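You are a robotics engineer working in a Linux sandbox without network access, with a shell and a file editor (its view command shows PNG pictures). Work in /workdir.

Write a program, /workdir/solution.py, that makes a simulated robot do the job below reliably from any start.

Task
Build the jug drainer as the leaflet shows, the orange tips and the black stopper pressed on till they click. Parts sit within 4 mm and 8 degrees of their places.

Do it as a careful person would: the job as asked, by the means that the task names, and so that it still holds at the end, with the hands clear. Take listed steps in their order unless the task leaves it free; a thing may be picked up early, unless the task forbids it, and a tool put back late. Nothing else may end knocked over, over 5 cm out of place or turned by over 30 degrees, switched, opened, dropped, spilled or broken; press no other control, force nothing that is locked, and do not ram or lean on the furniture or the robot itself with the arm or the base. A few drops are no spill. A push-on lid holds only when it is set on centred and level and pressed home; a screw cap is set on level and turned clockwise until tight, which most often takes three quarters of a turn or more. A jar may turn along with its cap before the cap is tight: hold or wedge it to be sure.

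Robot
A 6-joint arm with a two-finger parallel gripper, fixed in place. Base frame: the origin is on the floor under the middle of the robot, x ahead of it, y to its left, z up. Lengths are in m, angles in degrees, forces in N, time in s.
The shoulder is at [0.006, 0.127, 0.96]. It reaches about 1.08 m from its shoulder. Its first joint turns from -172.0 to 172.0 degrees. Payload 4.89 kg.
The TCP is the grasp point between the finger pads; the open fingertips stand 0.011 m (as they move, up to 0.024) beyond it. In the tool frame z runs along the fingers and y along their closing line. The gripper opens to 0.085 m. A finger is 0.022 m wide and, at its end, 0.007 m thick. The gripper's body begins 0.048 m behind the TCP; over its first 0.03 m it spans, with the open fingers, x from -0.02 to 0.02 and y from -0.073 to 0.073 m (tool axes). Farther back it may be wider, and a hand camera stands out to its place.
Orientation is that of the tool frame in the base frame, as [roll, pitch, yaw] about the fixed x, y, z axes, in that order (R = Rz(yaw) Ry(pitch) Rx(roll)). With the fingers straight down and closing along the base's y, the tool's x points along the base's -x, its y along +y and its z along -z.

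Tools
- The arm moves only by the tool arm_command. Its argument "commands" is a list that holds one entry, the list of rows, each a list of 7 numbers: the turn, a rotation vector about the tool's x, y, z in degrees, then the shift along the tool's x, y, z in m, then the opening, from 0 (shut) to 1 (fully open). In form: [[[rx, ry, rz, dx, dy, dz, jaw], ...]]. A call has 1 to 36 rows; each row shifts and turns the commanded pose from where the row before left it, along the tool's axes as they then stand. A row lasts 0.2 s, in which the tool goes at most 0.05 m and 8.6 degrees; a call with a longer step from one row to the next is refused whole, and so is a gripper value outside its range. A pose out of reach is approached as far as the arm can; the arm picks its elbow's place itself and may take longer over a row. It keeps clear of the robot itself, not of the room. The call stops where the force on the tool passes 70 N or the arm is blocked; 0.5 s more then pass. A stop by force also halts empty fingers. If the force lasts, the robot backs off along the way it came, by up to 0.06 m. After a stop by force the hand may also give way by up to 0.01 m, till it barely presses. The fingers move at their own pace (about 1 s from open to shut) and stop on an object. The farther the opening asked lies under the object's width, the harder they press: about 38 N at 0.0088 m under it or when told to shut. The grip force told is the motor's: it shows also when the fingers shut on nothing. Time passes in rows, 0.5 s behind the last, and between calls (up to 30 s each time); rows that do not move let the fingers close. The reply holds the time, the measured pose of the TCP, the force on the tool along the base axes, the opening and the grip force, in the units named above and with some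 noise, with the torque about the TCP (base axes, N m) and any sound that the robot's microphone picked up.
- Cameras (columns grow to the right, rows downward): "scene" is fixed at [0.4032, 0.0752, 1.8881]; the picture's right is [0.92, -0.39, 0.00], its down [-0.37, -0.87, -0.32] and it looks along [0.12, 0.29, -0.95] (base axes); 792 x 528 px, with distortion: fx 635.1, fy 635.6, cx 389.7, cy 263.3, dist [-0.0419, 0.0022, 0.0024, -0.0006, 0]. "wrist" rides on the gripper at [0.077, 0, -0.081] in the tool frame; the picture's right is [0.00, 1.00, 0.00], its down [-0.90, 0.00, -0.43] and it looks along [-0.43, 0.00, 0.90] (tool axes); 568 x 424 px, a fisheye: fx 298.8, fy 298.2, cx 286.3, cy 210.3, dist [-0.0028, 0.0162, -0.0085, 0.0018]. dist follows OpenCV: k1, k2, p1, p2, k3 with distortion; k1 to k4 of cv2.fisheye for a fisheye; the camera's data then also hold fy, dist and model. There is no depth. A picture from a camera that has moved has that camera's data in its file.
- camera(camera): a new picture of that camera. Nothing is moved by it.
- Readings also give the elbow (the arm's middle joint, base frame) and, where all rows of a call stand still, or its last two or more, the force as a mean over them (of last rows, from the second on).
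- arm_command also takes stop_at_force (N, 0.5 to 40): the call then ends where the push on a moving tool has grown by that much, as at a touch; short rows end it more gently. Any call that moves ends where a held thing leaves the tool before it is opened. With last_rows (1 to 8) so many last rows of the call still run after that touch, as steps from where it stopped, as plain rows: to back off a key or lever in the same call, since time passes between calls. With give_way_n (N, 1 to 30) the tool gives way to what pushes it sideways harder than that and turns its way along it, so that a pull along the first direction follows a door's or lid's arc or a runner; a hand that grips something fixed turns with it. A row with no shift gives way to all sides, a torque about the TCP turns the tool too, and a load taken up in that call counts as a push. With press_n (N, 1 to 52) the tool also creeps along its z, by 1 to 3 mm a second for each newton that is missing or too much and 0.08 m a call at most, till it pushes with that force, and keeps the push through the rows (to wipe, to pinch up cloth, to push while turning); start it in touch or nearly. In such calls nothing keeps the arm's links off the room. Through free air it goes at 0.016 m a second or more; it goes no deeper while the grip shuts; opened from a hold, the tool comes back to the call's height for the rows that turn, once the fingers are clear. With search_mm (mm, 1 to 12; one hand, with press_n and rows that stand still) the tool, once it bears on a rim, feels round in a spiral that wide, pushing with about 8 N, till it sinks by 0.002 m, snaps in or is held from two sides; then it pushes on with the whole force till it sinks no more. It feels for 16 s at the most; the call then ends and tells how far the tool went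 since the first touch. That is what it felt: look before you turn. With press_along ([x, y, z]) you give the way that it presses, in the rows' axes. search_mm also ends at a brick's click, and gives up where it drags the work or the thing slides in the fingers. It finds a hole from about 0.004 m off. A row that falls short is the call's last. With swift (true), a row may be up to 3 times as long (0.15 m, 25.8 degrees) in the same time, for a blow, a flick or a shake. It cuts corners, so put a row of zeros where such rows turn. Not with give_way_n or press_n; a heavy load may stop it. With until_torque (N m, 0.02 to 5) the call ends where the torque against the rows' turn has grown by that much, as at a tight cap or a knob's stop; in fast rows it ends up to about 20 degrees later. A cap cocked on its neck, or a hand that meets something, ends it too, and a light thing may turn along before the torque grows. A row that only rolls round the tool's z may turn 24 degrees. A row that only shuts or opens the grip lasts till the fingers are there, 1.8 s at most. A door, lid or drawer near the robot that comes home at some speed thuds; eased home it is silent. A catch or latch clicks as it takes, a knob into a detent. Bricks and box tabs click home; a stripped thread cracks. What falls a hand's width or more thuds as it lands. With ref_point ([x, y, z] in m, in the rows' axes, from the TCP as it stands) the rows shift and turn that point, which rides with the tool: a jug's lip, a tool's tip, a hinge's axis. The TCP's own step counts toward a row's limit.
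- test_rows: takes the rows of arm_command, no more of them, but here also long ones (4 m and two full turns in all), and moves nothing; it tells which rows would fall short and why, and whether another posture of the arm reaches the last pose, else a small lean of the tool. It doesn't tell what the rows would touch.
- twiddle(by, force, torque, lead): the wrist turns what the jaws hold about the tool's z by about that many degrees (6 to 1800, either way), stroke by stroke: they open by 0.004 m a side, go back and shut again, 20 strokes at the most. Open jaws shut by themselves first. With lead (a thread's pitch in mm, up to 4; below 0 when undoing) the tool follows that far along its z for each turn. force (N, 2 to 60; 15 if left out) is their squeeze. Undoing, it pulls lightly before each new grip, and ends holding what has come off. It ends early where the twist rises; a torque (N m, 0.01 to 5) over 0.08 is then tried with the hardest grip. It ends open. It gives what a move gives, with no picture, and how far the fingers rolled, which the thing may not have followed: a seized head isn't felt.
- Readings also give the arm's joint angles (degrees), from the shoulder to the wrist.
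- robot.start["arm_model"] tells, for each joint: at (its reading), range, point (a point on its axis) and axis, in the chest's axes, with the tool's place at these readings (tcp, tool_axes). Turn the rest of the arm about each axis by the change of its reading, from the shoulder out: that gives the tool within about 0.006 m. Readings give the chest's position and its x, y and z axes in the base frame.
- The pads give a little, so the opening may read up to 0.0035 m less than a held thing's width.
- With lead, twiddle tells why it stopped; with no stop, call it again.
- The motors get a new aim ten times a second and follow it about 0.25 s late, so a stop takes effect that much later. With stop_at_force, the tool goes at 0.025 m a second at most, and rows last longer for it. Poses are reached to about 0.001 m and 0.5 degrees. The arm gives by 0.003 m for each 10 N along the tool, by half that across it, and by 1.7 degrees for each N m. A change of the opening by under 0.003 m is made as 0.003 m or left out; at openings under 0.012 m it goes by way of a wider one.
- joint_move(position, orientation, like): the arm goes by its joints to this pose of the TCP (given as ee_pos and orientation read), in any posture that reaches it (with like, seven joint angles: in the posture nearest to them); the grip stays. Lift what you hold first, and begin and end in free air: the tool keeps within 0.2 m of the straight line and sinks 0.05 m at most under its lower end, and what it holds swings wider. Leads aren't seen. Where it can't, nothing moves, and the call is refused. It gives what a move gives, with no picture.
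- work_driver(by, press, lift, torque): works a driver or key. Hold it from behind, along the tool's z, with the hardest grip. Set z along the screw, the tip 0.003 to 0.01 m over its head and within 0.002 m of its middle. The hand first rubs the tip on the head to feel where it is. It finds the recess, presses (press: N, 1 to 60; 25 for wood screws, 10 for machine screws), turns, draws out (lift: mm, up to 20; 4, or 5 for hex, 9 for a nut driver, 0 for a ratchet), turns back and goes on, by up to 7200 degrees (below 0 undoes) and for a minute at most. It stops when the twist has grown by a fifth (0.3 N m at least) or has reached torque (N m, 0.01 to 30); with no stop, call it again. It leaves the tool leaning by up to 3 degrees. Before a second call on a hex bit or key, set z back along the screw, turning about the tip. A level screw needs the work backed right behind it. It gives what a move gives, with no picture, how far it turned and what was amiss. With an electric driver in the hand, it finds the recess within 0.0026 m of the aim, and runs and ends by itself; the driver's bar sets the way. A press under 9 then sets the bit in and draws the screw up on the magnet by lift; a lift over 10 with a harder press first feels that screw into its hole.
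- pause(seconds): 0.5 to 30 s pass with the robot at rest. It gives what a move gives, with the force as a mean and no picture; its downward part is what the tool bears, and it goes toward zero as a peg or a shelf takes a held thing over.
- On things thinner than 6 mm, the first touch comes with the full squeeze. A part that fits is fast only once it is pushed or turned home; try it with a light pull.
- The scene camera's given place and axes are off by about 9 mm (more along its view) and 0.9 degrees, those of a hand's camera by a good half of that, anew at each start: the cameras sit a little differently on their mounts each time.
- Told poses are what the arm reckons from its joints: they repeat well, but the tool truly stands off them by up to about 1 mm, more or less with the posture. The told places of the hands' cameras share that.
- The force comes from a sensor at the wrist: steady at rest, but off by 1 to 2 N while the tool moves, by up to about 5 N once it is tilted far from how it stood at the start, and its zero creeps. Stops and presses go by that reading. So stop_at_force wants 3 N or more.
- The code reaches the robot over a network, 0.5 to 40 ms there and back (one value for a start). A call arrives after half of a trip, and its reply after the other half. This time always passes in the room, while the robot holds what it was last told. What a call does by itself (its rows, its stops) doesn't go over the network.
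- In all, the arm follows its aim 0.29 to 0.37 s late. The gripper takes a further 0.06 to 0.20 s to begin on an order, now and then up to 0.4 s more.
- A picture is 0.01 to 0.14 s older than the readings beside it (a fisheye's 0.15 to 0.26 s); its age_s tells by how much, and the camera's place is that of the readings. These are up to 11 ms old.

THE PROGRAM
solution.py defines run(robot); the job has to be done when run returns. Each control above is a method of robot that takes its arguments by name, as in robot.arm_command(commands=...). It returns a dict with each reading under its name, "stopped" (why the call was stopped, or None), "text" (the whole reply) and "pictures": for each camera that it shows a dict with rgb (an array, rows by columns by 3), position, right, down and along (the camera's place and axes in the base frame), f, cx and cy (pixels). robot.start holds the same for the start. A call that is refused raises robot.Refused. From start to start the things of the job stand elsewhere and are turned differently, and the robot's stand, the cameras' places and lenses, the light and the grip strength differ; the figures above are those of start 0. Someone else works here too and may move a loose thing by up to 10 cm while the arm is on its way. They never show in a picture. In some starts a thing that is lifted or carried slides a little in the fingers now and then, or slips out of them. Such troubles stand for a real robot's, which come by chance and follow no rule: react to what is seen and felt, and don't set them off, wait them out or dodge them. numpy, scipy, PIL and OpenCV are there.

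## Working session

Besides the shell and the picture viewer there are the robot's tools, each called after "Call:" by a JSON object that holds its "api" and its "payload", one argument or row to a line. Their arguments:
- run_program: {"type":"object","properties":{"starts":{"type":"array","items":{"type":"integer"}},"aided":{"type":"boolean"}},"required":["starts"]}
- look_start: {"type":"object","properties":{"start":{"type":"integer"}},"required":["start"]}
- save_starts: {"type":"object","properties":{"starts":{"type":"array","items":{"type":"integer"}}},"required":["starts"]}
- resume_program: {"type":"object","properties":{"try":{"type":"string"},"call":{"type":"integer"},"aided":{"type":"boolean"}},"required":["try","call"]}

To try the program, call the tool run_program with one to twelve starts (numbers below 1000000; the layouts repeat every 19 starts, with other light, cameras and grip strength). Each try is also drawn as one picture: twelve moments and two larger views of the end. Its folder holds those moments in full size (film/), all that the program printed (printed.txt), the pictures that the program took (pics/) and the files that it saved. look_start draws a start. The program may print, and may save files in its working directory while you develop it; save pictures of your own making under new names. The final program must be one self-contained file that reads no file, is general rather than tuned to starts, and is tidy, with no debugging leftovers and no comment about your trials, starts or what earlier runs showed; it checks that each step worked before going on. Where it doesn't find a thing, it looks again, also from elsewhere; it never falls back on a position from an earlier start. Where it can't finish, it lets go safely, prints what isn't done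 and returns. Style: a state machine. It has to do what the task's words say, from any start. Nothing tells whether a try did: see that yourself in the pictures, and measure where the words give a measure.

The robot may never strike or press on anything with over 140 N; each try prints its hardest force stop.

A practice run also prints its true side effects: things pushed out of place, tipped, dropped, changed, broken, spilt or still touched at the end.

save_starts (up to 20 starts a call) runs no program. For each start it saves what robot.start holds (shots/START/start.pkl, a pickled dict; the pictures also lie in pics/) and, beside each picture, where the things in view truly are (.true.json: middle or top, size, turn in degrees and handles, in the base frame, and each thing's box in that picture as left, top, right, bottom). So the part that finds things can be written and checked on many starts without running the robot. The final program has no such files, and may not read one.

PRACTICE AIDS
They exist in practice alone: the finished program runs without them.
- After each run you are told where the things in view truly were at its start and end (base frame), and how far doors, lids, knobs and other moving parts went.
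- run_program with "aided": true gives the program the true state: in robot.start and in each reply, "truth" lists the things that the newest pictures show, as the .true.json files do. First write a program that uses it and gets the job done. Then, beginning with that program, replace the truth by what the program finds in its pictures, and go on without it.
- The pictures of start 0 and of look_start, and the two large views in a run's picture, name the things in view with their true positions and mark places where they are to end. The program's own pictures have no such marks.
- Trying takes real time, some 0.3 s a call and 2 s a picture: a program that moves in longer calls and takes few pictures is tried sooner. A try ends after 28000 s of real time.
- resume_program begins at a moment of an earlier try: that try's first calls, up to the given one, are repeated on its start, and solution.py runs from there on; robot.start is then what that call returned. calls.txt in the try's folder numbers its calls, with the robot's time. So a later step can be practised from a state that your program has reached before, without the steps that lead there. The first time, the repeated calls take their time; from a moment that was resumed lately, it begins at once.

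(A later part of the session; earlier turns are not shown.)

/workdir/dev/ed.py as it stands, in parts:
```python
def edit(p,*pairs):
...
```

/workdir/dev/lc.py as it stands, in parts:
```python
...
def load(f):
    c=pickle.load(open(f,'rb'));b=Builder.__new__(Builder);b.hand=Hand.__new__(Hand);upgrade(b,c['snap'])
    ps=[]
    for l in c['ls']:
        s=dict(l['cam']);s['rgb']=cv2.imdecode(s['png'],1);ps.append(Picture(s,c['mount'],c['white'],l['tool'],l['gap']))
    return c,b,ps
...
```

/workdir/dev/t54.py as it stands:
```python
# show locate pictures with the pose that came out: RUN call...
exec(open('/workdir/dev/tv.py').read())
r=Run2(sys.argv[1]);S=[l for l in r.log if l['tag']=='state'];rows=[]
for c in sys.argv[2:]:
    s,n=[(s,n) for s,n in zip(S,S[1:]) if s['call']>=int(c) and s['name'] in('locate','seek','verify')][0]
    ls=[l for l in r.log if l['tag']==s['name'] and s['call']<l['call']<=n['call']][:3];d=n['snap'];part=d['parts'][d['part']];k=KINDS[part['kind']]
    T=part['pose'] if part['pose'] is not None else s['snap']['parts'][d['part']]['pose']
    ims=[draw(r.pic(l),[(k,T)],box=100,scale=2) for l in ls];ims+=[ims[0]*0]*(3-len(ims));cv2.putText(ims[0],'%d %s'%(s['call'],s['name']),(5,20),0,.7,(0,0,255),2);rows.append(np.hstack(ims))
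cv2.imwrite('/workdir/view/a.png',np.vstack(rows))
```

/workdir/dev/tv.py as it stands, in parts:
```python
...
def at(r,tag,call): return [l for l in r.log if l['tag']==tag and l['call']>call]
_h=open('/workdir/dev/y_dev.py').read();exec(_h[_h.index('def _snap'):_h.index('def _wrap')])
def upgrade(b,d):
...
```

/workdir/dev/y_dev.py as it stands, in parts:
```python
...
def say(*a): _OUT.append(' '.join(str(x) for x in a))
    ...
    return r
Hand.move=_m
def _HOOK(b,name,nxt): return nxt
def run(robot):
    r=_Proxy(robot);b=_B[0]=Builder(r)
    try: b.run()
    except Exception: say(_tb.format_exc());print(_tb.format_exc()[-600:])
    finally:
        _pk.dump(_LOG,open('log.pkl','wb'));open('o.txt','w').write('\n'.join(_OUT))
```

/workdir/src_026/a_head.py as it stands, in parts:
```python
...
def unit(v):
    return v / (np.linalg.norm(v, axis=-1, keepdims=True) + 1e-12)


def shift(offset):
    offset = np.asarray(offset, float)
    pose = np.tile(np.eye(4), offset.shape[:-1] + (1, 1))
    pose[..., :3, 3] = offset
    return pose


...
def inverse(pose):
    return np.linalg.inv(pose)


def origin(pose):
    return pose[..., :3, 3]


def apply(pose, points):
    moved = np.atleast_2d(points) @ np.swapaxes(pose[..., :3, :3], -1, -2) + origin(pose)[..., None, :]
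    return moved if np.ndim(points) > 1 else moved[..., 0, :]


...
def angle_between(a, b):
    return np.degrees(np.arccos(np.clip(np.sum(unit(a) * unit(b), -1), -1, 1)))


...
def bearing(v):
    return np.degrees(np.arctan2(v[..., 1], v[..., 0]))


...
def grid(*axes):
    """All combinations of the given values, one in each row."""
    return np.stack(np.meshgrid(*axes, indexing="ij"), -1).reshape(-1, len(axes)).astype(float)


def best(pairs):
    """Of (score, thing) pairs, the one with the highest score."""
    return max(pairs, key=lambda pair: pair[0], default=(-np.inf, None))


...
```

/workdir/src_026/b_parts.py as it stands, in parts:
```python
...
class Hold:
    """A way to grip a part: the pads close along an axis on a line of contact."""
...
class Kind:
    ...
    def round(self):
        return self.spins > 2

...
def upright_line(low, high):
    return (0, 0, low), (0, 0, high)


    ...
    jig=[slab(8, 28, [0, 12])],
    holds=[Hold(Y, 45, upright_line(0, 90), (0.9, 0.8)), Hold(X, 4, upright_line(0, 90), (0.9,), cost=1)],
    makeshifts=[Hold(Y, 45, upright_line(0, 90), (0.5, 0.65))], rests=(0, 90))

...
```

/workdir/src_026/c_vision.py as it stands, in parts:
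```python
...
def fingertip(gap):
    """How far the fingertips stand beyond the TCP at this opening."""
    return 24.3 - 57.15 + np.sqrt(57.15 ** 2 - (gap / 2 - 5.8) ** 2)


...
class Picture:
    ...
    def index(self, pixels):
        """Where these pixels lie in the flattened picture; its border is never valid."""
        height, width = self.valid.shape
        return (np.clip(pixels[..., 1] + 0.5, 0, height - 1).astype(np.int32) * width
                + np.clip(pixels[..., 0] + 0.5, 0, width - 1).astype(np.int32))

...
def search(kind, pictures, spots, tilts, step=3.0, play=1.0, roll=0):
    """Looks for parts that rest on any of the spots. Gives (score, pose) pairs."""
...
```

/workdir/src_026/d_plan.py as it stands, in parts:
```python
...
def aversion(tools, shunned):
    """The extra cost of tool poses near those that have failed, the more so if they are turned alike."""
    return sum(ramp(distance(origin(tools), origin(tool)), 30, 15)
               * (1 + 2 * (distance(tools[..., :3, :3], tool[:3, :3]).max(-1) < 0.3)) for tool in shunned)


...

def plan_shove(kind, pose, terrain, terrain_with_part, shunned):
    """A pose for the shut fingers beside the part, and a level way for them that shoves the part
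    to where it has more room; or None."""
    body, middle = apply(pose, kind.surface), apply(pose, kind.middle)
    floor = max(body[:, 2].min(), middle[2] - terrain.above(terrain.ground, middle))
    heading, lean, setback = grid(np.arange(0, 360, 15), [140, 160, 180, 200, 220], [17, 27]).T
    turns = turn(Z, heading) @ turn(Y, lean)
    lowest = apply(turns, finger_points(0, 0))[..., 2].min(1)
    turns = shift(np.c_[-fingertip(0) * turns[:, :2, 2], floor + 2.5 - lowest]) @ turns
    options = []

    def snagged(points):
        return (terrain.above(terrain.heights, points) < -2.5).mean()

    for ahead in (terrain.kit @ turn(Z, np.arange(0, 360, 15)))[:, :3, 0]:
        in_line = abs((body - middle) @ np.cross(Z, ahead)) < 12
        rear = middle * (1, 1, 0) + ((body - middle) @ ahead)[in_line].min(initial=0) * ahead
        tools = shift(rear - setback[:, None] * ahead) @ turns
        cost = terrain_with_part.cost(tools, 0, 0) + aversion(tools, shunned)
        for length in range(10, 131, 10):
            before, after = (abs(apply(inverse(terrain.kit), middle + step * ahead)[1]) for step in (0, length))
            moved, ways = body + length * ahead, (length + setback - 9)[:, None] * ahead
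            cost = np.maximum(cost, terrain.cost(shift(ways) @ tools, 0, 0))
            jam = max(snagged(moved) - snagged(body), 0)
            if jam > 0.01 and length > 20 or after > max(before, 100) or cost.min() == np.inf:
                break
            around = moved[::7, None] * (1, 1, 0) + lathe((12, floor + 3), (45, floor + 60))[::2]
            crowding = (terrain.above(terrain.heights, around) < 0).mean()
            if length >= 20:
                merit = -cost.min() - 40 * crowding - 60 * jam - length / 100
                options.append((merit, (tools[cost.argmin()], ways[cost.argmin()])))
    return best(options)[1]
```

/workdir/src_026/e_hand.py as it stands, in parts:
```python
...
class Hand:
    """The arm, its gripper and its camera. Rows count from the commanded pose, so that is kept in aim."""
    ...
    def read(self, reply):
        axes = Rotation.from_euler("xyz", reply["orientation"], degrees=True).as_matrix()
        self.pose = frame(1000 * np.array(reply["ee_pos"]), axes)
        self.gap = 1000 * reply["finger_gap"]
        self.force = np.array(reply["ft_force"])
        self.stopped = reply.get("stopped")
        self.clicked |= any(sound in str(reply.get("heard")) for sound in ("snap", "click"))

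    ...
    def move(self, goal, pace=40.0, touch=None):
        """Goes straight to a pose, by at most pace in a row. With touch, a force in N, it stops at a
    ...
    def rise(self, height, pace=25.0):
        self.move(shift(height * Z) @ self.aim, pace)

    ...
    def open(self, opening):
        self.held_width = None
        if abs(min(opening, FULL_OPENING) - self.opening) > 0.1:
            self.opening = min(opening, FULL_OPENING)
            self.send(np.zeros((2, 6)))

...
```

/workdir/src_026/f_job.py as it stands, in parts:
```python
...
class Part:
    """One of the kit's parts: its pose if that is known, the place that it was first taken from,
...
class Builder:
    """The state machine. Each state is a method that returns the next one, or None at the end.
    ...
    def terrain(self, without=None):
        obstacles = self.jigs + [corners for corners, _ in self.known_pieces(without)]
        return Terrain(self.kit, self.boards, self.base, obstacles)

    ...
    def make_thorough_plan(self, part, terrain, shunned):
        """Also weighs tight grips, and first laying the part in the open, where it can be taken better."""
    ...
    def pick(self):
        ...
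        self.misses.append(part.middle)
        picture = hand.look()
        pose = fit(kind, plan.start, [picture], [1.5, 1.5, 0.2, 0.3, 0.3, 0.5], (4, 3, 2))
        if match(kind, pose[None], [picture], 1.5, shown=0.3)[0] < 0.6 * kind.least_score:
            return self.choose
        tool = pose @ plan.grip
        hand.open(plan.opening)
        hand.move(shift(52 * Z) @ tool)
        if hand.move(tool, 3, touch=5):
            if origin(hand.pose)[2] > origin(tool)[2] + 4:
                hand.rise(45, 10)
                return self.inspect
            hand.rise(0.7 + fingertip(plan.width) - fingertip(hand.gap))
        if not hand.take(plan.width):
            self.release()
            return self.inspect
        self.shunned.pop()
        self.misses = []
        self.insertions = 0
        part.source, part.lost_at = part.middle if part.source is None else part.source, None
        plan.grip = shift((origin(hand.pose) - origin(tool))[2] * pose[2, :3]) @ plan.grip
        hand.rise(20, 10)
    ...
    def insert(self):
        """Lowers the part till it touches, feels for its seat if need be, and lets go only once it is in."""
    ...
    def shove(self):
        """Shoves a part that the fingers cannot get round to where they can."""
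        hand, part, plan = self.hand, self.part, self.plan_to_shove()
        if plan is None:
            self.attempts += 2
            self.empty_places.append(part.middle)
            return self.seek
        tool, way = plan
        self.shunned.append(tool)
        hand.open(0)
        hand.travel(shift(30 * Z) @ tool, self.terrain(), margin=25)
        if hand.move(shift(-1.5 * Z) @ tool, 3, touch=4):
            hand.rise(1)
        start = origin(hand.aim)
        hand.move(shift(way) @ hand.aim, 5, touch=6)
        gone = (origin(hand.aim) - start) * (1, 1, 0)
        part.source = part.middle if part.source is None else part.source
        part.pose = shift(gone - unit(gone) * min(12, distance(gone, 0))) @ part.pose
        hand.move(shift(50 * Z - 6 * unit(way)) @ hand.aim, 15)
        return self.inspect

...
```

```bash
cd /workdir; python dev/v.py 026_start86 573 760 | cut -c1-330 | head -30; echo; python dev/v.py 026_start84 575 760 | cut -c1-330 | head -24; echo; python dev/v.py 026_start85 273 560 | cut -c1-330 | head -30
```

```text
divider 0: |LOCAT573 [339.1 34.4 54. ] tilt 3 ERR [3.3 -0.3 1.3]/ 4 |PICK577 c0.3T w 45 lean 3->0 gap 44.8 [0. -0. 89.2] |CARRY584 DROPPED at [338.8 30.8 192.1] EXC Slipped err [799.6 169.3 903.4] self.carry_to(shift((self.kind.entry - self.kind.let_go + 20) * Z) @ s |RECOV585 |SEEK588 [367.9 67.3 9.9] tilt 91 ERR [0.7 -1. 0.2]/
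divider 0: |LOCAT596 [367.2 67.2 10.8] tilt 88 ERR [0.2 -0.6 1.1]/ 90 |PICK602 > 608 {} {'the held thing left the tool'} [-0.3, 0.7, 0.3] z 744.6 c11.2F w 45 lean 2->0 gap 58.1 [-20.3 0. 72. ]
divider 0: |INSPE610
divider 0: |LOCAT618 [376.3 71. 10. ] tilt 78 ERR [1.4 -0.1 -0.7]/ 101 |PICK624 c15.0F w 45 lean 18->30 gap 44.8 [-22.5 0. 67.9] |SET_D631 F z 735.1
divider 0: |LOCAT637 [569.7 -0.5 2. ] tilt 89 ERR [0.4 -1.6 1.3]/ 90 |PICK644 |SHOVE644
divider 0: |INSPE649
divider 0: |LOCAT657 [569. 6.1 2. ] tilt 89 ERR [0.4 -1.3 1.3]/ 90 |PICK663 |SHOVE663
divider 0: |INSPE668
divider 0: |LOCAT676 [585. 20.3 2. ] tilt 89 ERR [-0.1 -0.9 1.3]/ 90 |PICK682 |SHOVE682
divider 0: |INSPE687
divider 0: |LOCAT695 [582.9 26.3 2. ] tilt 89 ERR [0.4 -1.1 1.3]/ 90 |PICK701 |SHOVE701
divider 0: |INSPE706
divider 0: |LOCAT714 [578.2 30.7 2. ] tilt 89 ERR [-0. -1.6 1.3]/ 90 |PICK720 |SHOVE720
divider 0: |INSPE725
divider 0: |LOCAT733 [570.4 42.9 2. ] tilt 89 ERR [-0.3 -1.4 1.3]/ 90 |PICK739 |SHOVE739
divider 0: |INSPE744
divider 0: |LOCAT752 [576. 39.5 2. ] tilt 89 ERR [-0.6 -1.7 1.3]/ 90 |PICK758 |SHOVE758


divider 0: |LOCAT575 [338. 35.1 54. ] tilt 3 ERR [3.1 -0.5 0.4]/ 3 |PICK579 c0.4T w 45 lean 3->0 gap 45.2 [-0. 0. 89.8] |CARRY586 DROPPED at [75.7 -54.3 202.5] EXC Slipped err [480.5 433.8 912.9] self.carry_to(shift((self.kind.entry - self.kind.let_go + 20) * Z) @ s |RECOV588 |SEEK591 [76.4 18.7 24.1] tilt 89 ERR [0.2 -1.6 2.5]/
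divider 0: |LOCAT599 [75.6 18.9 22. ] tilt 88 ERR [-0.2 -0.9 0.4]/ 90 |PICK609 |SHOVE609
divider 0: |INSPE618
divider 0: |LOCAT626 [73.1 21.1 23. ] tilt 89 ERR [0.5 -0.6 1.4]/ 90 |PICK636 |SHOVE636
divider 0: |INSPE641
divider 0: |LOCAT649 [68.5 24. 23.3] tilt 89 ERR [0.3 -0.3 1.7]/ 90 |PICK659 |SHOVE659
divider 0: |INSPE666
divider 0: |LOCAT675 [69.5 22.4 22.8] tilt 89 ERR [-0.1 -0.2 1.2]/ 90 |PICK681 |SHOVE681
divider 0: |INSPE686
divider 0: |LOCAT694 [65.8 24.9 22.9] tilt 89 ERR [0. -0.7 1.4]/ 90 |PICK704 |SHOVE704
divider 0: |INSPE709
divider 0: |LOCAT717 [62.7 27.6 22. ] tilt 90 ERR [0.7 0.3 0.5]/ 90 |PICK729 |SHOVE729 > 735 {6} F [-0.6, -1.1, 0.9] z 758.8
divider 0: |INSPE736
divider 0: |LOCAT745 [62.6 26.9 23.1] tilt 89 ERR [0.2 -0.1 1.5]/ 90 |PICK755 |SHOVE755 > 761 {6} F [-0.8, -0.8, 2.1] z 758.5


orange tip 1: |LOCAT273 [-362.3 -110.2 20. ] tilt 0 ERR [-0.8 0.7 0.5]/ 0 |PICK277 c0.6T w 24 lean 0->0 gap 21.3 [-0. -0. 24.4] |CARRY284 > 288 {} {'thud'} [0.0, 0.3, 0.2] z 926.6 DROPPED at [-0.1 45.4 216.1] EXC Slipped err [534.1 605.1 926.6] self.carry_to(shift((self.kind.entry - self.kind.let_go + 20) * Z) @ s |RECOV288 |SEE
orange tip 1: |LOCAT299 [-26.7 23.7 35.6] tilt 46 ERR [-1.1 -0.4 0.1]/ 47 |PICK309 c26.2F w 24 lean 34->39 gap 85.1 [21.4 0. 23.4] |SHOVE309
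orange tip 1: |INSPE316
orange tip 1: |LOCAT324 [-4.5 16.6 31. ] tilt 0 ERR [-0.4 0.9 0.5]/ 0 |PICK332 |SHOVE332 |SEEK332 [-4.2 17.1 22.8] tilt 176 ERR [0.1 1.1 -7.6]/ 0
orange tip 1: |LOCAT340 [-4.2 17.1 22.8] tilt 176 ERR [0.1 1.1 -7.6]/ 0 |SEEK344 [-6.5 13.8 32.5] tilt 23 ERR [-3.8 0.4 2.1]/ 0
orange tip 1: |LOCAT353 [-6.5 13.8 32.5] tilt 23 ERR [-3.8 0.4 2.1]/ 0 |SEEK357 [-5.3 15.1 31.8] tilt 13 ERR [-2. 0.4 1.4]/ 0
orange tip 1: |LOCAT365 [-5.3 15.1 31.8] tilt 13 ERR [-2. 0.4 1.4]/ 0 |SEEK369 [-1.4 10.5 43.6] tilt 17 ERR [-2.5 -5.6 13.2]/ 0
orange tip 1: |LOCAT377 [-1.4 10.5 43.6] tilt 17 ERR [-2.5 -5.6 13.2]/ 0 |SEEK381 [-10.3 10.6 39.4] tilt 27 ERR [-8.7 0.8 9. ]/ 0
orange tip 1: |LOCAT390 [-10.3 10.6 39.4] tilt 27 ERR [-8.7 0.8 9. ]/ 0 |SEEK394
orange tip 1: |SURVE401
orange tip 1: |LOCAT422 [-447.7 -107.4 20. ] tilt 0 ERR [-0.1 0.2 0.6]/ 0 |PICK427 c0.6T w 24 lean 0->0 gap 21.3 [-0. -0. 24.6] |CARRY434 |ALIGN439 slip [-0.1 -0. -0.4] [0. -0.2 0. ] goal z 895.5 |INSER441 F z 901.6 > 443 {P30, } {'snap'} [0.1, 0.2, 18.3] z 877.5 |VERIF446 [-0.8 45.3 170.1] tilt 3 ERR [-0.4 0.6 -0.3]/ 0 seat 1
orange tip 1: |INSPE452
orange tip 2: |SEEK459 [-4. 17. 29.4] tilt 2 ERR [0.3 0.9 -1.1]/ 0
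orange tip 2: |LOCAT466 [-4.3 16.7 30.6] tilt 2 ERR [-0.2 0.8 0.1]/ 0 |PICK472 |SHOVE472 |SEEK472 [-4.3 16.7 23.1] tilt 176 ERR [-0.2 0.8 -7.4]/ 0
orange tip 2: |LOCAT480 [-4.3 16.7 23.1] tilt 176 ERR [-0.2 0.8 -7.4]/ 0 |SEEK484 [-7.4 13.3 33.2] tilt 34 ERR [-4.8 0.7 2.7]/ 0
orange tip 2: |LOCAT492 [-7.4 13.3 33.2] tilt 34 ERR [-4.8 0.7 2.7]/ 0 |SEEK496 [-1.7 14.5 29.1] tilt 27 ERR [0.1 -2.5 -1.4]/ 0
orange tip 2: |LOCAT506 [-1.7 14.5 29.1] tilt 27 ERR [0.1 -2.5 -1.4]/ 0 |SEEK510
orange tip 2 ..     orange tip [-4.1 13.7 26.8] tilt 147: |SURVE517
orange tip 2: |LOCAT538 [-4.5 16.9 30.6] tilt 0 ERR [-0.2 1.1 0.2]/ 0 |PICK544 |SHOVE544 |SEEK544 [-4. 17.1 23.5] tilt 176 ERR [0.3 0.9 -7. ]/ 0
orange tip 2: |LOCAT552 [-4. 17.1 23.5] tilt 176 ERR [0.3 0.9 -7. ]/ 0 |SEEK556 [-3.7 16.2 31.5] tilt 4 ERR [-0.1 0.1 1. ]/ 0
```

```bash
cd /workdir; cat dev/t17.py dev/t18.py; ls -la /tmp/*.pkl dev/*.pkl 2>/dev/null | awk '{print $5,$9}' | tr '\n' ' '; python dev/t54.py 026_start85 299 324 && cp view/a.png view/b.png; python dev/t54.py 026_start84 599 745; python -c "
import cv2,numpy as np
a=cv2.imread('view/a.png');b=cv2.imread('view/b.png');cv2.imwrite('view/a.png',cv2.resize(np.vstack([b,a]),None,fx=.7,fy=.7,interpolation=cv2.INTER_AREA))"
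```

```text
# collect the cases where pick had no plan, or a dear one
exec(open('/workdir/dev/tv.py').read())
cases=[]
for name in sys.argv[1:]:
    r=Run2(name);S=[l for l in r.log if l['tag']=='state'];seen=[]
    for s,n in zip(S,S[1:]):
        if s['name']!='pick': continue
        p=n['snap']['plan'];d=s['snap'];part=d['parts'][d['part']]
        if p is None or p['cost']>4:
            m=apply(part['pose'],KINDS[part['kind']].middle)
            if any(distance(m,o)<12 for o in seen): continue
            seen.append(m);ls=[l for l in r.log if l['tag']=='locate' and l['call']<=s['call']][-2:]
            cases.append(dict(name=name,call=s['call'],snap=d,cost=p and p['cost'],pics=[(r.shot(l),r.mount,r.white,l['tool'],l['gap']) for l in ls]))
pickle.dump(cases,open('/tmp/cases_%s.pkl'%sys.argv[1][:3],'wb'));ims=[]
for i,c in enumerate(cases):
    d=c['snap'];part=d['parts'][d['part']];k=KINDS[part['kind']];T=inverse(d['kit'])@part['pose']
    print(i,c['name'][-2:],c['call'],k.name,apply(T,k.middle).round(),'tilt %.0f head %.0f'%(angle_between(T[:3,2],Z),bearing(T[:3,2])),c['cost'] and round(c['cost'],1))
    if c['cost'] is None:
        im=draw(Picture(*c['pics'][0]),[(k,part['pose'])],100,1.45);cv2.putText(im,str(i),(5,22),0,.8,(0,0,255),2);ims.append(im)
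mont(ims,'/workdir/view/a.png',5)
exec(open('/workdir/dev/tv.py').read())
cases=pickle.load(open('/tmp/cases_%s.pkl'%sys.argv[1],'rb'))
for i,c in enumerate(cases):
    if len(sys.argv)>2 and str(i) not in sys.argv[2:]: continue
    b=Builder.__new__(Builder);b.hand=Hand.__new__(Hand);upgrade(b,c['snap']);t=time.time();part=b.part;k=b.kind;K=inverse(b.kit)
    ter=b.terrain(without=part);p=b.make_thorough_plan(part,ter,[]);s='%d %s %s tilt %.0f: '%(i,k.name,apply(K,part.middle).round(),part.tilt)
    if p: s+='c%.1f(%s) %s w%d/%d grip %s lean %.0f>%.0f endtilt %.0f'%(p.cost,c['cost'] and round(c['cost']),p.final,p.width,p.opening,origin(p.grip).round(),angle_between((p.start@p.grip)[:3,2],-Z),angle_between((p.end@p.grip)[:3,2],-Z),angle_between(p.end[:3,2],Z))
    else:
        q=plan_shove(k,part.pose,ter,b.terrain(),[])
        if q:
            n=b.make_thorough_plan(Part(k,shift(q[1]-8*unit(q[1]))@part.pose),ter,[])
            s+='SHOVE from %s by %s lean %.0f then %s'%(apply(K,origin(q[0])).round(),(K[:3,:3]@q[1]).round(),angle_between(q[0][:3,2],-Z),n and round(n.cost,1))
        else: s+='NONE'
    print(s,'%.0fs'%(time.time()-t),flush=True)
4381760 /tmp/cal_012_start3.pkl 4158604 /tmp/cal_012_start5.pkl 4277429 /tmp/cal_012_start6.pkl 4222067 /tmp/cal_012_start9.pkl 4381965 /tmp/cal_013_start3.pkl 4158841 /tmp/cal_013_start5.pkl 4277632 /tmp/cal_013_start6.pkl 4224042 /tmp/cal_013_start9.pkl 4302512 /tmp/cal_014_start1.pkl 4403137 /tmp/cal_014_start11.pkl 4335848 /tmp/cal_014_start2.pkl 4275437 /tmp/cal_014_start4.pkl 4344313 /tmp/cal_014_start7.pkl 4161623 /tmp/cal_014_start8.pkl 4345229 /tmp/cal_015_start20.pkl 4374295 /tmp/cal_015_start21.pkl 4379250 /tmp/cal_015_start23.pkl 4254854 /tmp/cal_015_start24.pkl 4401226 /tmp/cal_015_start25.pkl 4156728 /tmp/cal_015_start26.pkl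 4397591 /tmp/cal_015_start27.pkl 2370601 /tmp/cand0.pkl 2222412 /tmp/cand1.pkl 98115442 /tmp/cases_015.pkl 30416143 /tmp/cases_017.pkl 105843092 /tmp/cases_020.pkl 18725525 /tmp/cases_023.pkl 611769 /tmp/col.pkl 73395057 /tmp/hoopcases.pkl 35851 /tmp/loc0.pkl 44346 /tmp/loc1.pkl 69013 /tmp/n0.pkl 66394 /tmp/n1.pkl 106869 /tmp/old0.pkl 106888 /tmp/old1.pkl 25817 /tmp/r0.pkl 29339 /tmp/r1.pkl 5495 /tmp/recal0.pkl 5160 /tmp/recal1.pkl 2910 /tmp/seekcases.pkl 4082 /tmp/v0.pkl 4082 /tmp/v1.pkl 106869 /tmp/w0.pkl 106888 /tmp/w1.pkl 872874 dev/colours.pkl 5495 dev/recal0.pkl 5160 dev/recal1.pkl 
```

View /workdir/view/a.png

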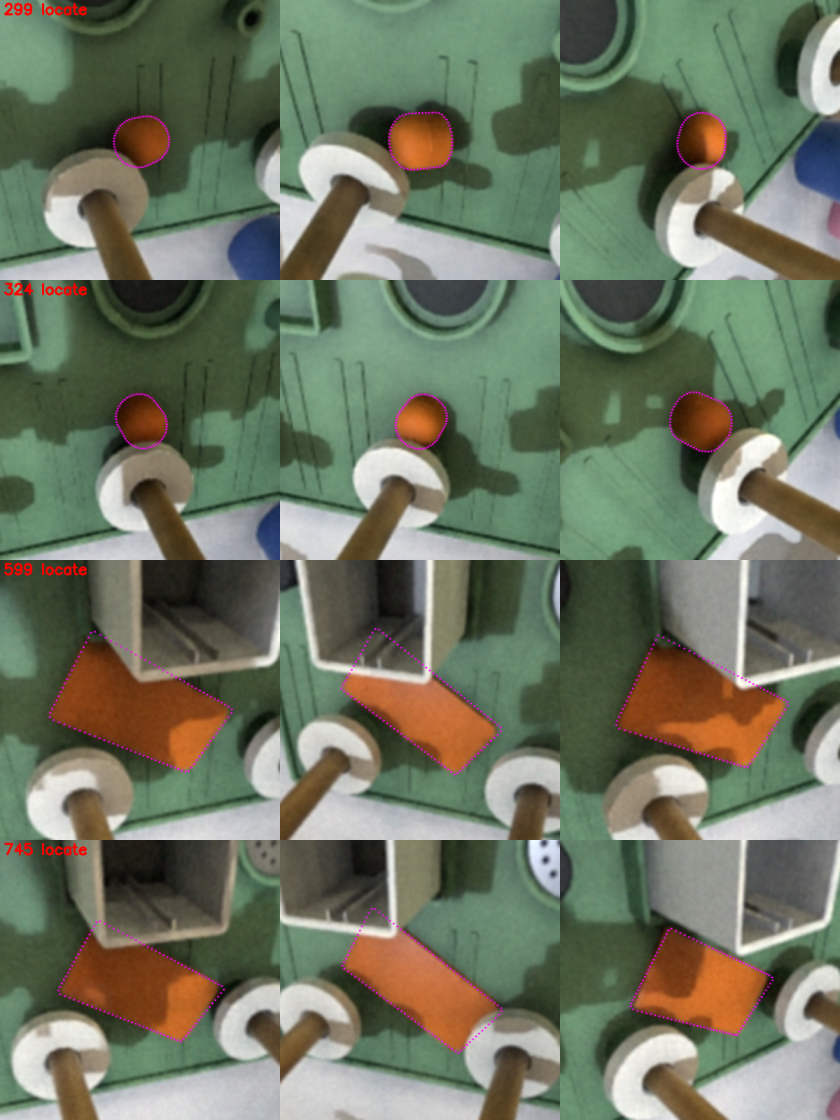

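```bash
cd /workdir; export OMP_NUM_THREADS=1 OPENBLAS_NUM_THREADS=1; python - <<'E'
import glob,re
for f in sorted(glob.glob('/workdir/runs/0[12]*/o.txt')):
    L=open(f).read().split('\n');r=f.split('/')[3]
    if r<'015': continue
    for i,l in enumerate(L):
        if l.startswith('PICK') and 'divider' in l:
            loc=[x for x in L[max(0,i-4):i] if 'tilt' in x]
            if loc and int(re.search(r'tilt (\d+)',loc[-1]).group(1))>45:
                nxt=[x for x in L[i+1:i+14]];j=[n for n,x in enumerate(nxt) if x.startswith(('CHOOSE','INSPECT','SHOVE'))];nxt=nxt[:j[0]] if j else nxt
                s=' '.join(re.sub(r'\s+',' ',x)[:75] for x in nxt if not x.startswith(('   cpu','   lag')))
                if s: print(r[1:],l.split()[2],re.sub(r'\s+',' ',loc[-1])[:32],'|',re.sub(r'call \d+ t=\d+ divider 0','',s)[:330])
E
(python dev/t17.py 024_start{68,69,70,71,72,73,74} 025_start{75,76,77,78,79,80,81} 026_start{82,83,84,85,86,87,88} > /tmp/t17.txt; wc -l /tmp/t17.txt)
```

```text
15_start26 964  [266.7 100.1 7.4] tilt 84 ERR [ |  > 970 {} {'stopped': 'stopped in row 1: the held thing left the tool; the   EXC Blocked err [673.3 299.8 743.4] raise Blocked BACK_OFF 
15_start26 979  [255.5 91.4 8.1] tilt 83 ERR [0 |  plan cost 5.2 final True w 45 lean 39->45 gap 44.7 [18.4 -0. 90.6] CARRY   > 988 {} {'heard': 'thud'} [0.6, 0.3, -0.7] z 998.4  DROPPED at [269.6 56.2 288.1]  EXC Slipped err [630.3 309. 998.4] self.carry_to(shift((self.kind.entry -  RECOVER  SEEK   [406.9 93.2 7.6] tilt 96 ERR [ 2.9 2.4 -0.1] true tilt 90 seat None
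15_start26 1010  [406.3 90.4 8.4] tilt 90 ERR [0 | SEEK   [406.5 91. 4.6] tilt 90 ERR [ 1.1 1.1 -3.2] true tilt 90 seat None
15_start26 1023  [406.3 90. 9.2] tilt 90 ERR [0. | SEEK   [406.5 90. 5.9] tilt 91 ERR [ 0.3 0.3 -1.8] true tilt 90 seat None
15_start26 1036  [406. 89.7 9.9] tilt 90 ERR [-0 | SEEK   [406.5 90.4 5.9] tilt 90 ERR [ 0.7 0.6 -1.9] true tilt 90 seat None
15_start26 1049  [406.3 89.7 9.6] tilt 90 ERR [0 | SEEK   [406.2 90.3 6.4] tilt 91 ERR [ 0.3 0.8 -1.3] true tilt 90 seat None
15_start26 1062  [406.3 89.8 9.7] tilt 90 ERR [0 | SEEK   [406.4 90.9 4.7] tilt 91 ERR [ 0.9 1. -3.1] true tilt 90 seat None
15_start26 1075  [406.3 90. 8.7] tilt 90 ERR [0. | SEEK   [407. 90.1 4.7] tilt 91 ERR [ 0.8 0.1 -3. ] true tilt 90 seat None
15_start26 1088  [406.3 89.8 9.3] tilt 90 ERR [0 | SEEK   [406.3 90.8 4.5] tilt 91 ERR [ 0.7 1.1 -3.2] true tilt 90 seat None
15_start26 1101  [406.2 89.6 9.9] tilt 90 ERR [- | SEEK   [406.9 90.4 4.1] tilt 86 ERR [ 1. 0.4 -3.7] true tilt 90 seat None
15_start26 1114  [406.2 89.7 9.8] tilt 90 ERR [- | SEEK   [406. 90.7 4.5] tilt 91 ERR [ 0.4 1.2 -3.3] true tilt 90 seat None
15_start26 1127  [406.3 89.9 9.2] tilt 90 ERR [0 | SEEK   [406.6 90.6 4.7] tilt 91 ERR [ 0.8 0.7 -3.1] true tilt 90 seat None
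20_start50 1087  [380.1 -28.5 11. ] tilt 89 ERR  |  plan cost 13.3 final False w 45 lean 1->0 gap 58.0 [-21.8 0. 72. ]
20_start52 751  [ 48.9 -163.1 2. ] tilt 89 ERR  |  > 757 {} {'heard': 'thud'} [0.4, -0.2, 0.4] z 735.1  plan cost 12.3 final False w 45 lean 3->0 gap 58.0 [-21.8 0. 72. ]
23_start67 942  [375.5 -53.3 18.9] tilt 88 ERR  |  EXC Blocked err [736.4 67.4 798.4] self.release() BACK_OFF 
23_start67 965  [389.1 -59.3 11. ] tilt 88 ERR  |  plan cost 8.8 final True w 45 lean 43->45 gap 57.8 [21.8 0. 93.8]
23_start67 987  [404.5 -56.4 11. ] tilt 87 ERR  |  plan cost 6.6 final True w 45 lean 35->53 gap 44.9 [21.2 0. 88.9] CARRY  ALIGN   slip [0.8 0.1 0.1] [ 0.3 -0. 0.4] goal z 824.3 INSERT   > 1002 {'stop_at_force': 5} {'stopped': "stopped in row 33: the force on t  > 1003 {'press_n': 8, 'press_along': [-0.7912235329674899, 0.0074710263607 VERIFY 
26_start86 602  [367.2 67.2 10.8] tilt 88 ERR [ |  > 608 {} {'stopped': 'stopped in row 1: the held thing left the tool; the   plan cost 11.2 final False w 45 lean 2->0 gap 58.1 [-20.3 0. 72. ]
26_start86 624  [376.3 71. 10. ] tilt 78 ERR [  |  plan cost 15.0 final False w 45 lean 18->30 gap 44.8 [-22.5 0. 67.9] SET_DOWN   > 635 {'stop_at_force': 4} {'stopped': "stopped in row 17: the force on th
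26_start87 733  [249.3 140. 6.9] tilt 81 ERR [- |  plan cost 6.0 final True w 45 lean 36->45 gap 58.3 [20.7 0. 92.7]
26_start87 755  [228.7 141.3 6.3] tilt 81 ERR [ |  > 760 {'stop_at_force': 5} {'stopped': "stopped in row 18: the force on th  plan cost 6.6 final True w 45 lean 44->38 gap 44.9 [-19.7 0. 92.4] CARRY  ALIGN   slip [ 0.1 -0. -0.1] [ 0. -0.3 -0. ] goal z 827.5 INSERT   > 769 {'stop_at_force': 5} {'stopped': "stopped in row 8: the force on the ALIGN   slip [ 0.5 -0.1 0.1] [-0.1 -1
49 /tmp/t17.txt
```

```bash
cd /workdir; export OMP_NUM_THREADS=1 OPENBLAS_NUM_THREADS=1; cat > /tmp/e.py <<'E'
import sys;sys.path.insert(0,'/workdir/dev')
from ed import edit
edit('src/b_parts.py',
('''    holds=[Hold(Y, 45, upright_line(0, 90), (0.9, 0.8)), Hold(X, 4, upright_line(0, 90), (0.9,), cost=1)],
    makeshifts=[Hold(Y, 45, upright_line(0, 90), (0.5, 0.65))], rests=(0, 90))''',
'''    holds=[Hold(Y, 45, ((1.5, 0, 0), (1.5, 0, 90)), (0.9, 0.8)), Hold(X, 4, upright_line(0, 90), (0.9,), cost=1)],
    makeshifts=[Hold(Y, 45, ((1.5, 0, 0), (1.5, 0, 90)), (0.5, 0.65, 0.8, 0.95))], rests=(0, 90))'''))
edit('src/d_plan.py',
('''    heading, lean, setback = grid(np.arange(0, 360, 15), [140, 160, 180, 200, 220], [17, 27]).T
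''','''    heading, lean, setback, aside = grid(np.arange(0, 360, 15), np.arange(140, 221, 20), [17, 27], [0, -7, 7]).T
'''),
('''        tools = shift(rear - setback[:, None] * ahead) @ turns
        cost = terrain_with_part.cost(tools, 0, 0) + aversion(tools, shunned)
''','''        tools = shift(rear - setback[:, None] * ahead + aside[:, None] * np.cross(Z, ahead)) @ turns
        cost = terrain_with_part.cost(tools, 0, 0) + aversion(tools, shunned)
        if cost.min() == np.inf:
            continue
'''),
('''            if length >= 20:
                merit = -cost.min() - 40 * crowding - 60 * jam - length / 100
                options.append((merit, (tools[cost.argmin()], ways[cost.argmin()])))
''','''            number = (cost + abs(aside) / 4).argmin()
            merit = -cost[number] - abs(aside[number]) / 4 - 40 * crowding - 60 * jam - length / 100 - 9 * (length < 20)
            options.append((merit, (tools[number], ways[number])))
'''))
edit('src/f_job.py',
('''        if hand.move(tool, 3, touch=5):
            if origin(hand.pose)[2] > origin(tool)[2] + 4:
                hand.rise(45, 10)
                return self.inspect
            hand.rise(0.7 + fingertip(plan.width) - fingertip(hand.gap))
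''','''        flat = np.ptp(apply(pose, kind.corners)[:, 2]) < 16
        if hand.move(shift(-9 * flat * Z) @ tool, 3, touch=5):
            if origin(hand.pose)[2] > origin(tool)[2] + 4:
                hand.rise(45, 10)
                return self.inspect
            hand.rise(0.5 - (fingertip(plan.width) - fingertip(hand.gap)) * tool[2, 2])
        elif flat:
            hand.move(shift(-2 * Z) @ tool, 3)
'''),
('''        if hand.move(shift(-1.5 * Z) @ tool, 3, touch=4):
            hand.rise(1)''','''        if hand.move(shift(-5 * Z) @ tool, 3, touch=4):
            hand.rise(1)'''))
edit('dev/y_dev.py',('''Hand.move=_m
''','''Hand.move=_m
_take=Hand.take
def _t(h,w):
    z=origin(h.pose)[2];r=_take(h,w)
    if not r or abs(h.force[2])>2.5: say('   take',r,'gap %.1f'%h.gap,'z %.1f'%z,h.force)
    return r
Hand.take=_t
'''))
E
python /tmp/e.py; python dev/t18.py 024 > /tmp/a.txt & (python dev/t18.py 020; python dev/t18.py 023;python dev/t18.py 017) > /tmp/b.txt; wait; cut -c1-150 /tmp/a.txt; grep -E 'NONE|SHOVE' /tmp/b.txt | cut -c1-150
```

```text
0 orange tip [-98. -11.  31.] tilt 0: c18.4(18) False w24/37 grip [ 7.  0. 34.] lean 15>15 endtilt 0 3s
1 hoop [411. 173.  24.] tilt 92: c12.7(13) True w12/25 grip [ 0. 17. 95.] lean 41>60 endtilt 0 2s
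2 hoop [-130. -100.   34.] tilt 91: c5.2(5) True w12/25 grip [ 0. 14. 99.] lean 49>45 endtilt 0 0s
3 hoop [  27. -121.   17.] tilt 94: c9.2(9) False w12/25 grip [-20.   0.  85.] lean 9>2 endtilt 88 2s
4 hoop [  74. -106.   45.] tilt 96: c5.4(5) True w12/25 grip [ 0.  8. 96.] lean 61>38 endtilt 0 0s
5 post [161. 187.   8.] tilt 89: c10.7(11) True w16/29 grip [-18.   0. 123.] lean 29>60 endtilt 0 4s
6 post [-115.   -7.   28.] tilt 94: c7.8(8) False w16/29 grip [-23.   0. 130.] lean 4>0 endtilt 90 4s
7 post [587. -48.   8.] tilt 89: c4.0(4) True w16/29 grip [-20.   0. 102.] lean 29>60 endtilt 0 0s
8 post [ 1. 44. 93.] tilt 180: c9.4(9) False w16/29 grip [-18.   0.  59.] lean 60>30 endtilt 90 13s
9 post [-82. 146.   8.] tilt 91: c11.2(11) True w16/29 grip [-20.   0. 102.] lean 31>60 endtilt 0 5s
10 hoop [ 92. -68.  40.] tilt 111: c9.3(9) False w6/19 grip [-23.  26.  46.] lean 28>6 endtilt 88 3s
11 hoop [650.  -4.   5.] tilt 88: c5.8(6) True w58/71 grip [18.  0. 71.] lean 43>45 endtilt 0 0s
12 hoop [-65. -44.  25.] tilt 84: c6.4(6) True w58/71 grip [-17.   0.  76.] lean 46>38 endtilt 0 0s
13 hoop [-136.  -95.   57.] tilt 89: c12.7(13) False w12/25 grip [-22.   5.  85.] lean 17>30 endtilt 88 2s
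14 hoop [415. 139.  26.] tilt 93: c20.5(21) False w12/25 grip [ 9.  7. 80.] lean 31>31 endtilt 93 2s
15 hoop [428. 144.  33.] tilt 92: c26.3(26) False w12/25 grip [ 0. 24. 61.] lean 43>43 endtilt 92 2s
16 hoop [414. 153.  35.] tilt 91: c21.3(21) False w12/25 grip [14. 14. 85.] lean 48>48 endtilt 91 2s
17 hoop [439. 159.  37.] tilt 105: c15.7(16) False w12/25 grip [-4.  5. 85.] lean 44>44 endtilt 105 2s
18 hoop [418. 170.   5.] tilt 88: c14.6(15) False w12/25 grip [-22.  13.  85.] lean 30>30 endtilt 88 2s
19 orange tip [ 32. -16.  30.] tilt 96: c14.1(14) False w22/35 grip [-25.   7.  11.] lean 31>15 endtilt 90 1s
20 orange tip [580.   1.  11.] tilt 90: c5.9(6) False w24/37 grip [-17.   0.  20.] lean 37>23 endtilt 30 0s
21 collar [69. 43. 25.] tilt 0: c6.6(7) True w52/65 grip [ 2.  0. 24.] lean 8>8 endtilt 0 3s
22 stopper [ 471. -131.   12.] tilt 90: c5.4(5) False w24/37 grip [-16.   0.  19.] lean 30>30 endtilt 30 0s
23 hoop [-59. -62.  25.] tilt 90: c18.5(18) False w6/19 grip [-25.  26.   0.] lean 22>22 endtilt 90 2s
24 hoop [-52. -85.  28.] tilt 89: c8.9(9) False w6/19 grip [-23.  26.  53.] lean 2>2 endtilt 88 2s
25 hoop [-60. -97.  19.] tilt 88: c10.0(11) False w6/19 grip [-21.  26.  61.] lean 16>10 endtilt 88 2s
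26 orange tip [-83.  63.  31.] tilt 0: c12.1(12) True w24/37 grip [-7.  0. 34.] lean 15>15 endtilt 0 1s
27 hoop [ 66. -63.  34.] tilt 95: c11.0(11) False w12/25 grip [-23. -14.  85.] lean 5>15 endtilt 88 2s
28 hoop [580.  -3.   5.] tilt 90: c6.1(6) True w58/71 grip [19.  0. 68.] lean 37>53 endtilt 0 0s
29 stopper [122. -43.  32.] tilt 90: c11.4(11) False w19/32 grip [-27.   0.  10.] lean 0>0 endtilt 90 2s
30 stopper [639.   2.  11.] tilt 88: c5.7(6) False w24/37 grip [-17.   0.  20.] lean 28>30 endtilt 30 0s
31 divider [76. 19. 22.] tilt 88: SHOVE from [48. 89. 49.] by [ 14. -24.   0.] lean 20 then None 6s
32 divider [63. 28. 22.] tilt 90: SHOVE from [ 44. 107.  49.] by [ 10. -37.   0.] lean 20 then None 5s
33 orange tip [-27.  24.  36.] tilt 46: c26.2(26) False w24/31 grip [21.  0. 23.] lean 34>39 endtilt 46 2s
34 orange tip [-5. 17. 31.] tilt 0: SHOVE from [ 18. -13.  48.] by [-56.  15.   0.] lean 40 then 5.0 3s
35 divider [367.  67.  11.] tilt 88: c11.8(11) False w45/58 grip [-20.   0.  72.] lean 2>0 endtilt 90 1s
36 divider [570.  -0.   2.] tilt 89: c7.6(None) True w45/58 grip [23.  0. 94.] lean 44>45 endtilt 0 1s
37 divider [585.  20.   2.] tilt 89: c6.6(None) True w45/58 grip [24.  0. 89.] lean 37>53 endtilt 0 1s
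38 divider [578.  31.   2.] tilt 89: c7.6(None) True w45/58 grip [23.  0. 94.] lean 44>45 endtilt 0 1s
39 divider [570.  43.   2.] tilt 89: c7.6(None) True w45/58 grip [23.  0. 94.] lean 44>45 endtilt 0 1s
40 divider [602.  16.   2.] tilt 89: c6.8(None) True w45/58 grip [23.  0. 94.] lean 44>45 endtilt 0 1s
41 divider [599.  29.   2.] tilt 89: c7.7(None) True w45/58 grip [23.  0. 94.] lean 44>45 endtilt 0 1s
42 divider [619.   6.   2.] tilt 89: c6.2(None) True w45/58 grip [22.  0. 93.] lean 44>45 endtilt 0 0s
43 collar [-43.  35.  25.] tilt 0: c20.4(20) False w52/65 grip [-6.  0. 26.] lean 15>15 endtilt 0 4s
44 collar [-54.  43.  25.] tilt 0: c6.3(6) True w52/65 grip [ 0.  0. 23.] lean 0>0 endtilt 0 0s
45 orange tip [-59.   1.  31.] tilt 87: c7.2(7) False w24/37 grip [15.  0. 26.] lean 50>38 endtilt 0 2s
46 divider [249. 140.   7.] tilt 81: c5.2(6) True w45/58 grip [21.  0. 92.] lean 36>45 endtilt 0 0s
47 divider [229. 141.   6.] tilt 81: c5.2(7) True w45/58 grip [21.  0. 92.] lean 36>45 endtilt 0 0s
48 stopper [392. -58.  21.] tilt 90: c5.5(5) False w24/37 grip [-17.   0.  17.] lean 23>38 endtilt 30 0s
9 orange tip [-70.  49.  30.] tilt 98: SHOVE from [-79.   2.  48.] by [ 7. 27.  0.] lean 40 then 24.4 8s
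```

```bash
cd /workdir; export OMP_NUM_THREADS=1 OPENBLAS_NUM_THREADS=1; cat > dev/t63.py <<'E'
exec(open('/workdir/dev/tv.py').read())
src=open('/workdir/src/d_plan.py').read();src=src[src.index('def plan_shove'):].replace('return best(options)[1]','return options');exec(src)
cases=pickle.load(open('/tmp/cases_%s.pkl'%sys.argv[1],'rb'))
for i in map(int,sys.argv[2:]):
    c=cases[i];b=Builder.__new__(Builder);b.hand=Hand.__new__(Hand);upgrade(b,c['snap']);part=b.part;k=b.kind;K=inverse(b.kit);ter=b.terrain(without=part)
    print(i,k.name,apply(K,part.middle).round(),'head',bearing((K@part.pose)[:3,2]).round())
    O=sorted(plan_shove(k,part.pose,ter,b.terrain(),[]),key=lambda o:-o[0])
    for m,q in O[:22]:
        t=time.time();n=b.make_thorough_plan(Part(k,shift(q[1]-8*unit(q[1]))@part.pose),ter,[])
        print('  %.1f from %s by %s lean %.0f then %s %.0fs'%(m,apply(K,origin(q[0])).round(),(K[:3,:3]@q[1]).round(),angle_between(q[0][:3,2],-Z),n and round(n.cost,1),time.time()-t))
E
python dev/t63.py 024 31 32 > /tmp/a.txt & python dev/t63.py 024 33 > /tmp/b.txt; wait; cat /tmp/a.txt /tmp/b.txt
```

```text
31 divider [76. 19. 22.] head -33.0
  -14.2 from [48. 89. 49.] by [ 14. -24.   0.] lean 20 then None 2s
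  -14.2 from [153.  -9.  48.] by [-27.   7.   0.] lean 40 then None 2s
  -16.2 from [66. 90. 49.] by [  7. -27.   0.] lean 20 then None 3s
  -16.3 from [145. -17.  48.] by [-24.  14.   0.] lean 40 then None 2s
  -17.7 from [42. 85. 49.] by [  9. -16.   0.] lean 20 then None 2s
  -19.1 from [59. 89. 49.] by [  5. -17.   0.] lean 20 then None 2s
  -19.5 from [142. -26.  48.] by [-20.  20.   0.] lean 40 then None 2s
  -19.7 from [154.  -5.  48.] by [-17.   5.   0.] lean 40 then None 2s
  -21.6 from [145. -13.  48.] by [-16.   9.   0.] lean 40 then None 2s
  -22.5 from [34. 78. 49.] by [ 13. -13.   0.] lean 20 then None 2s
  -24.4 from [142. -22.  48.] by [-13.  13.   0.] lean 40 then None 2s
32 divider [63. 28. 22.] head -33.0
  -12.1 from [ 44. 107.  49.] by [ 10. -37.   0.] lean 20 then None 2s
  -19.3 from [129. -18.  48.] by [-20.  20.   0.] lean 40 then None 2s
  -20.9 from [ 44. 107.  49.] by [  7. -27.   0.] lean 20 then None 2s
  -21.2 from [129. -18.  48.] by [-13.  13.   0.] lean 40 then None 2s
  -22.4 from [ 28. 106.  49.] by [ 14. -24.   0.] lean 20 then None 2s
  -22.7 from [63. 87. 49.] by [ -0. -18.   0.] lean 20 then None 2s
  -24.7 from [139.  -4.  48.] by [-17.   5.   0.] lean 40 then None 3s
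  -24.9 from [128. -14.  48.] by [-16.   9.   0.] lean 40 then None 2s
33 orange tip [-27.  24.  36.] head -24.0
  -3.3 from [ -7. -17.  48.] by [-34.  34.   0.] lean 40 then 9.7 1s
  -3.4 from [ -7. -17.  48.] by [-41.  41.   0.] lean 40 then 11.9 1s
  -3.8 from [ -7. -17.  48.] by [-27.  27.   0.] lean 40 then 7.0 1s
  -3.9 from [-14. -20.  48.] by [-29.  50.   0.] lean 40 then 10.2 1s
  -4.1 from [-14. -20.  48.] by [-24.  42.   0.] lean 40 then 9.7 1s
  -4.8 from [ -7. -17.  48.] by [-20.  20.   0.] lean 40 then 6.4 0s
  -5.1 from [ -5. -12.  48.] by [-33.  19.   0.] lean 40 then 6.3 0s
  -5.1 from [ 2. -7. 48.] by [-46.  12.   0.] lean 40 then 6.3 0s
  -5.1 from [ -5. -12.  48.] by [-42.  24.   0.] lean 40 then 6.4 0s
  -5.2 from [-59.  19.  48.] by [ 59. -34.   0.] lean 40 then 4.4 0s
  -5.2 from [-9. -4. 49.] by [-24.  14.   0.] lean 20 then 6.4 0s
  -5.3 from [-14. -20.  48.] by [-19.  33.   0.] lean 40 then 10.1 1s
  -5.4 from [ 2. -7. 48.] by [-37.  10.   0.] lean 40 then 6.3 0s
  -5.5 from [ 2. -7. 48.] by [-56.  15.   0.] lean 40 then 7.9 1s
  -5.5 from [-59.  19.  48.] by [ 68. -39.   0.] lean 40 then 4.3 0s
  -5.7 from [-11. -17.  48.] by [-48.  48.   0.] lean 40 then 18.1 1s
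  -5.8 from [-59.  19.  48.] by [ 50. -29.   0.] lean 40 then 10.9 1s
  -5.9 from [-62.  34.  48.] by [ 41. -41.   0.] lean 40 then 5.4 0s
  -6.0 from [-62.  34.  48.] by [ 48. -48.   0.] lean 40 then 4.7 0s
  -6.1 from [-62.  34.  48.] by [ 55. -55.   0.] lean 40 then 4.7 0s
  -6.1 from [-18. -21.  48.] by [-14.  24.   0.] lean 40 then 8.4 1s
  -6.3 from [ -5. -12.  48.] by [-50.  29.   0.] lean 40 then 8.8 1s
```

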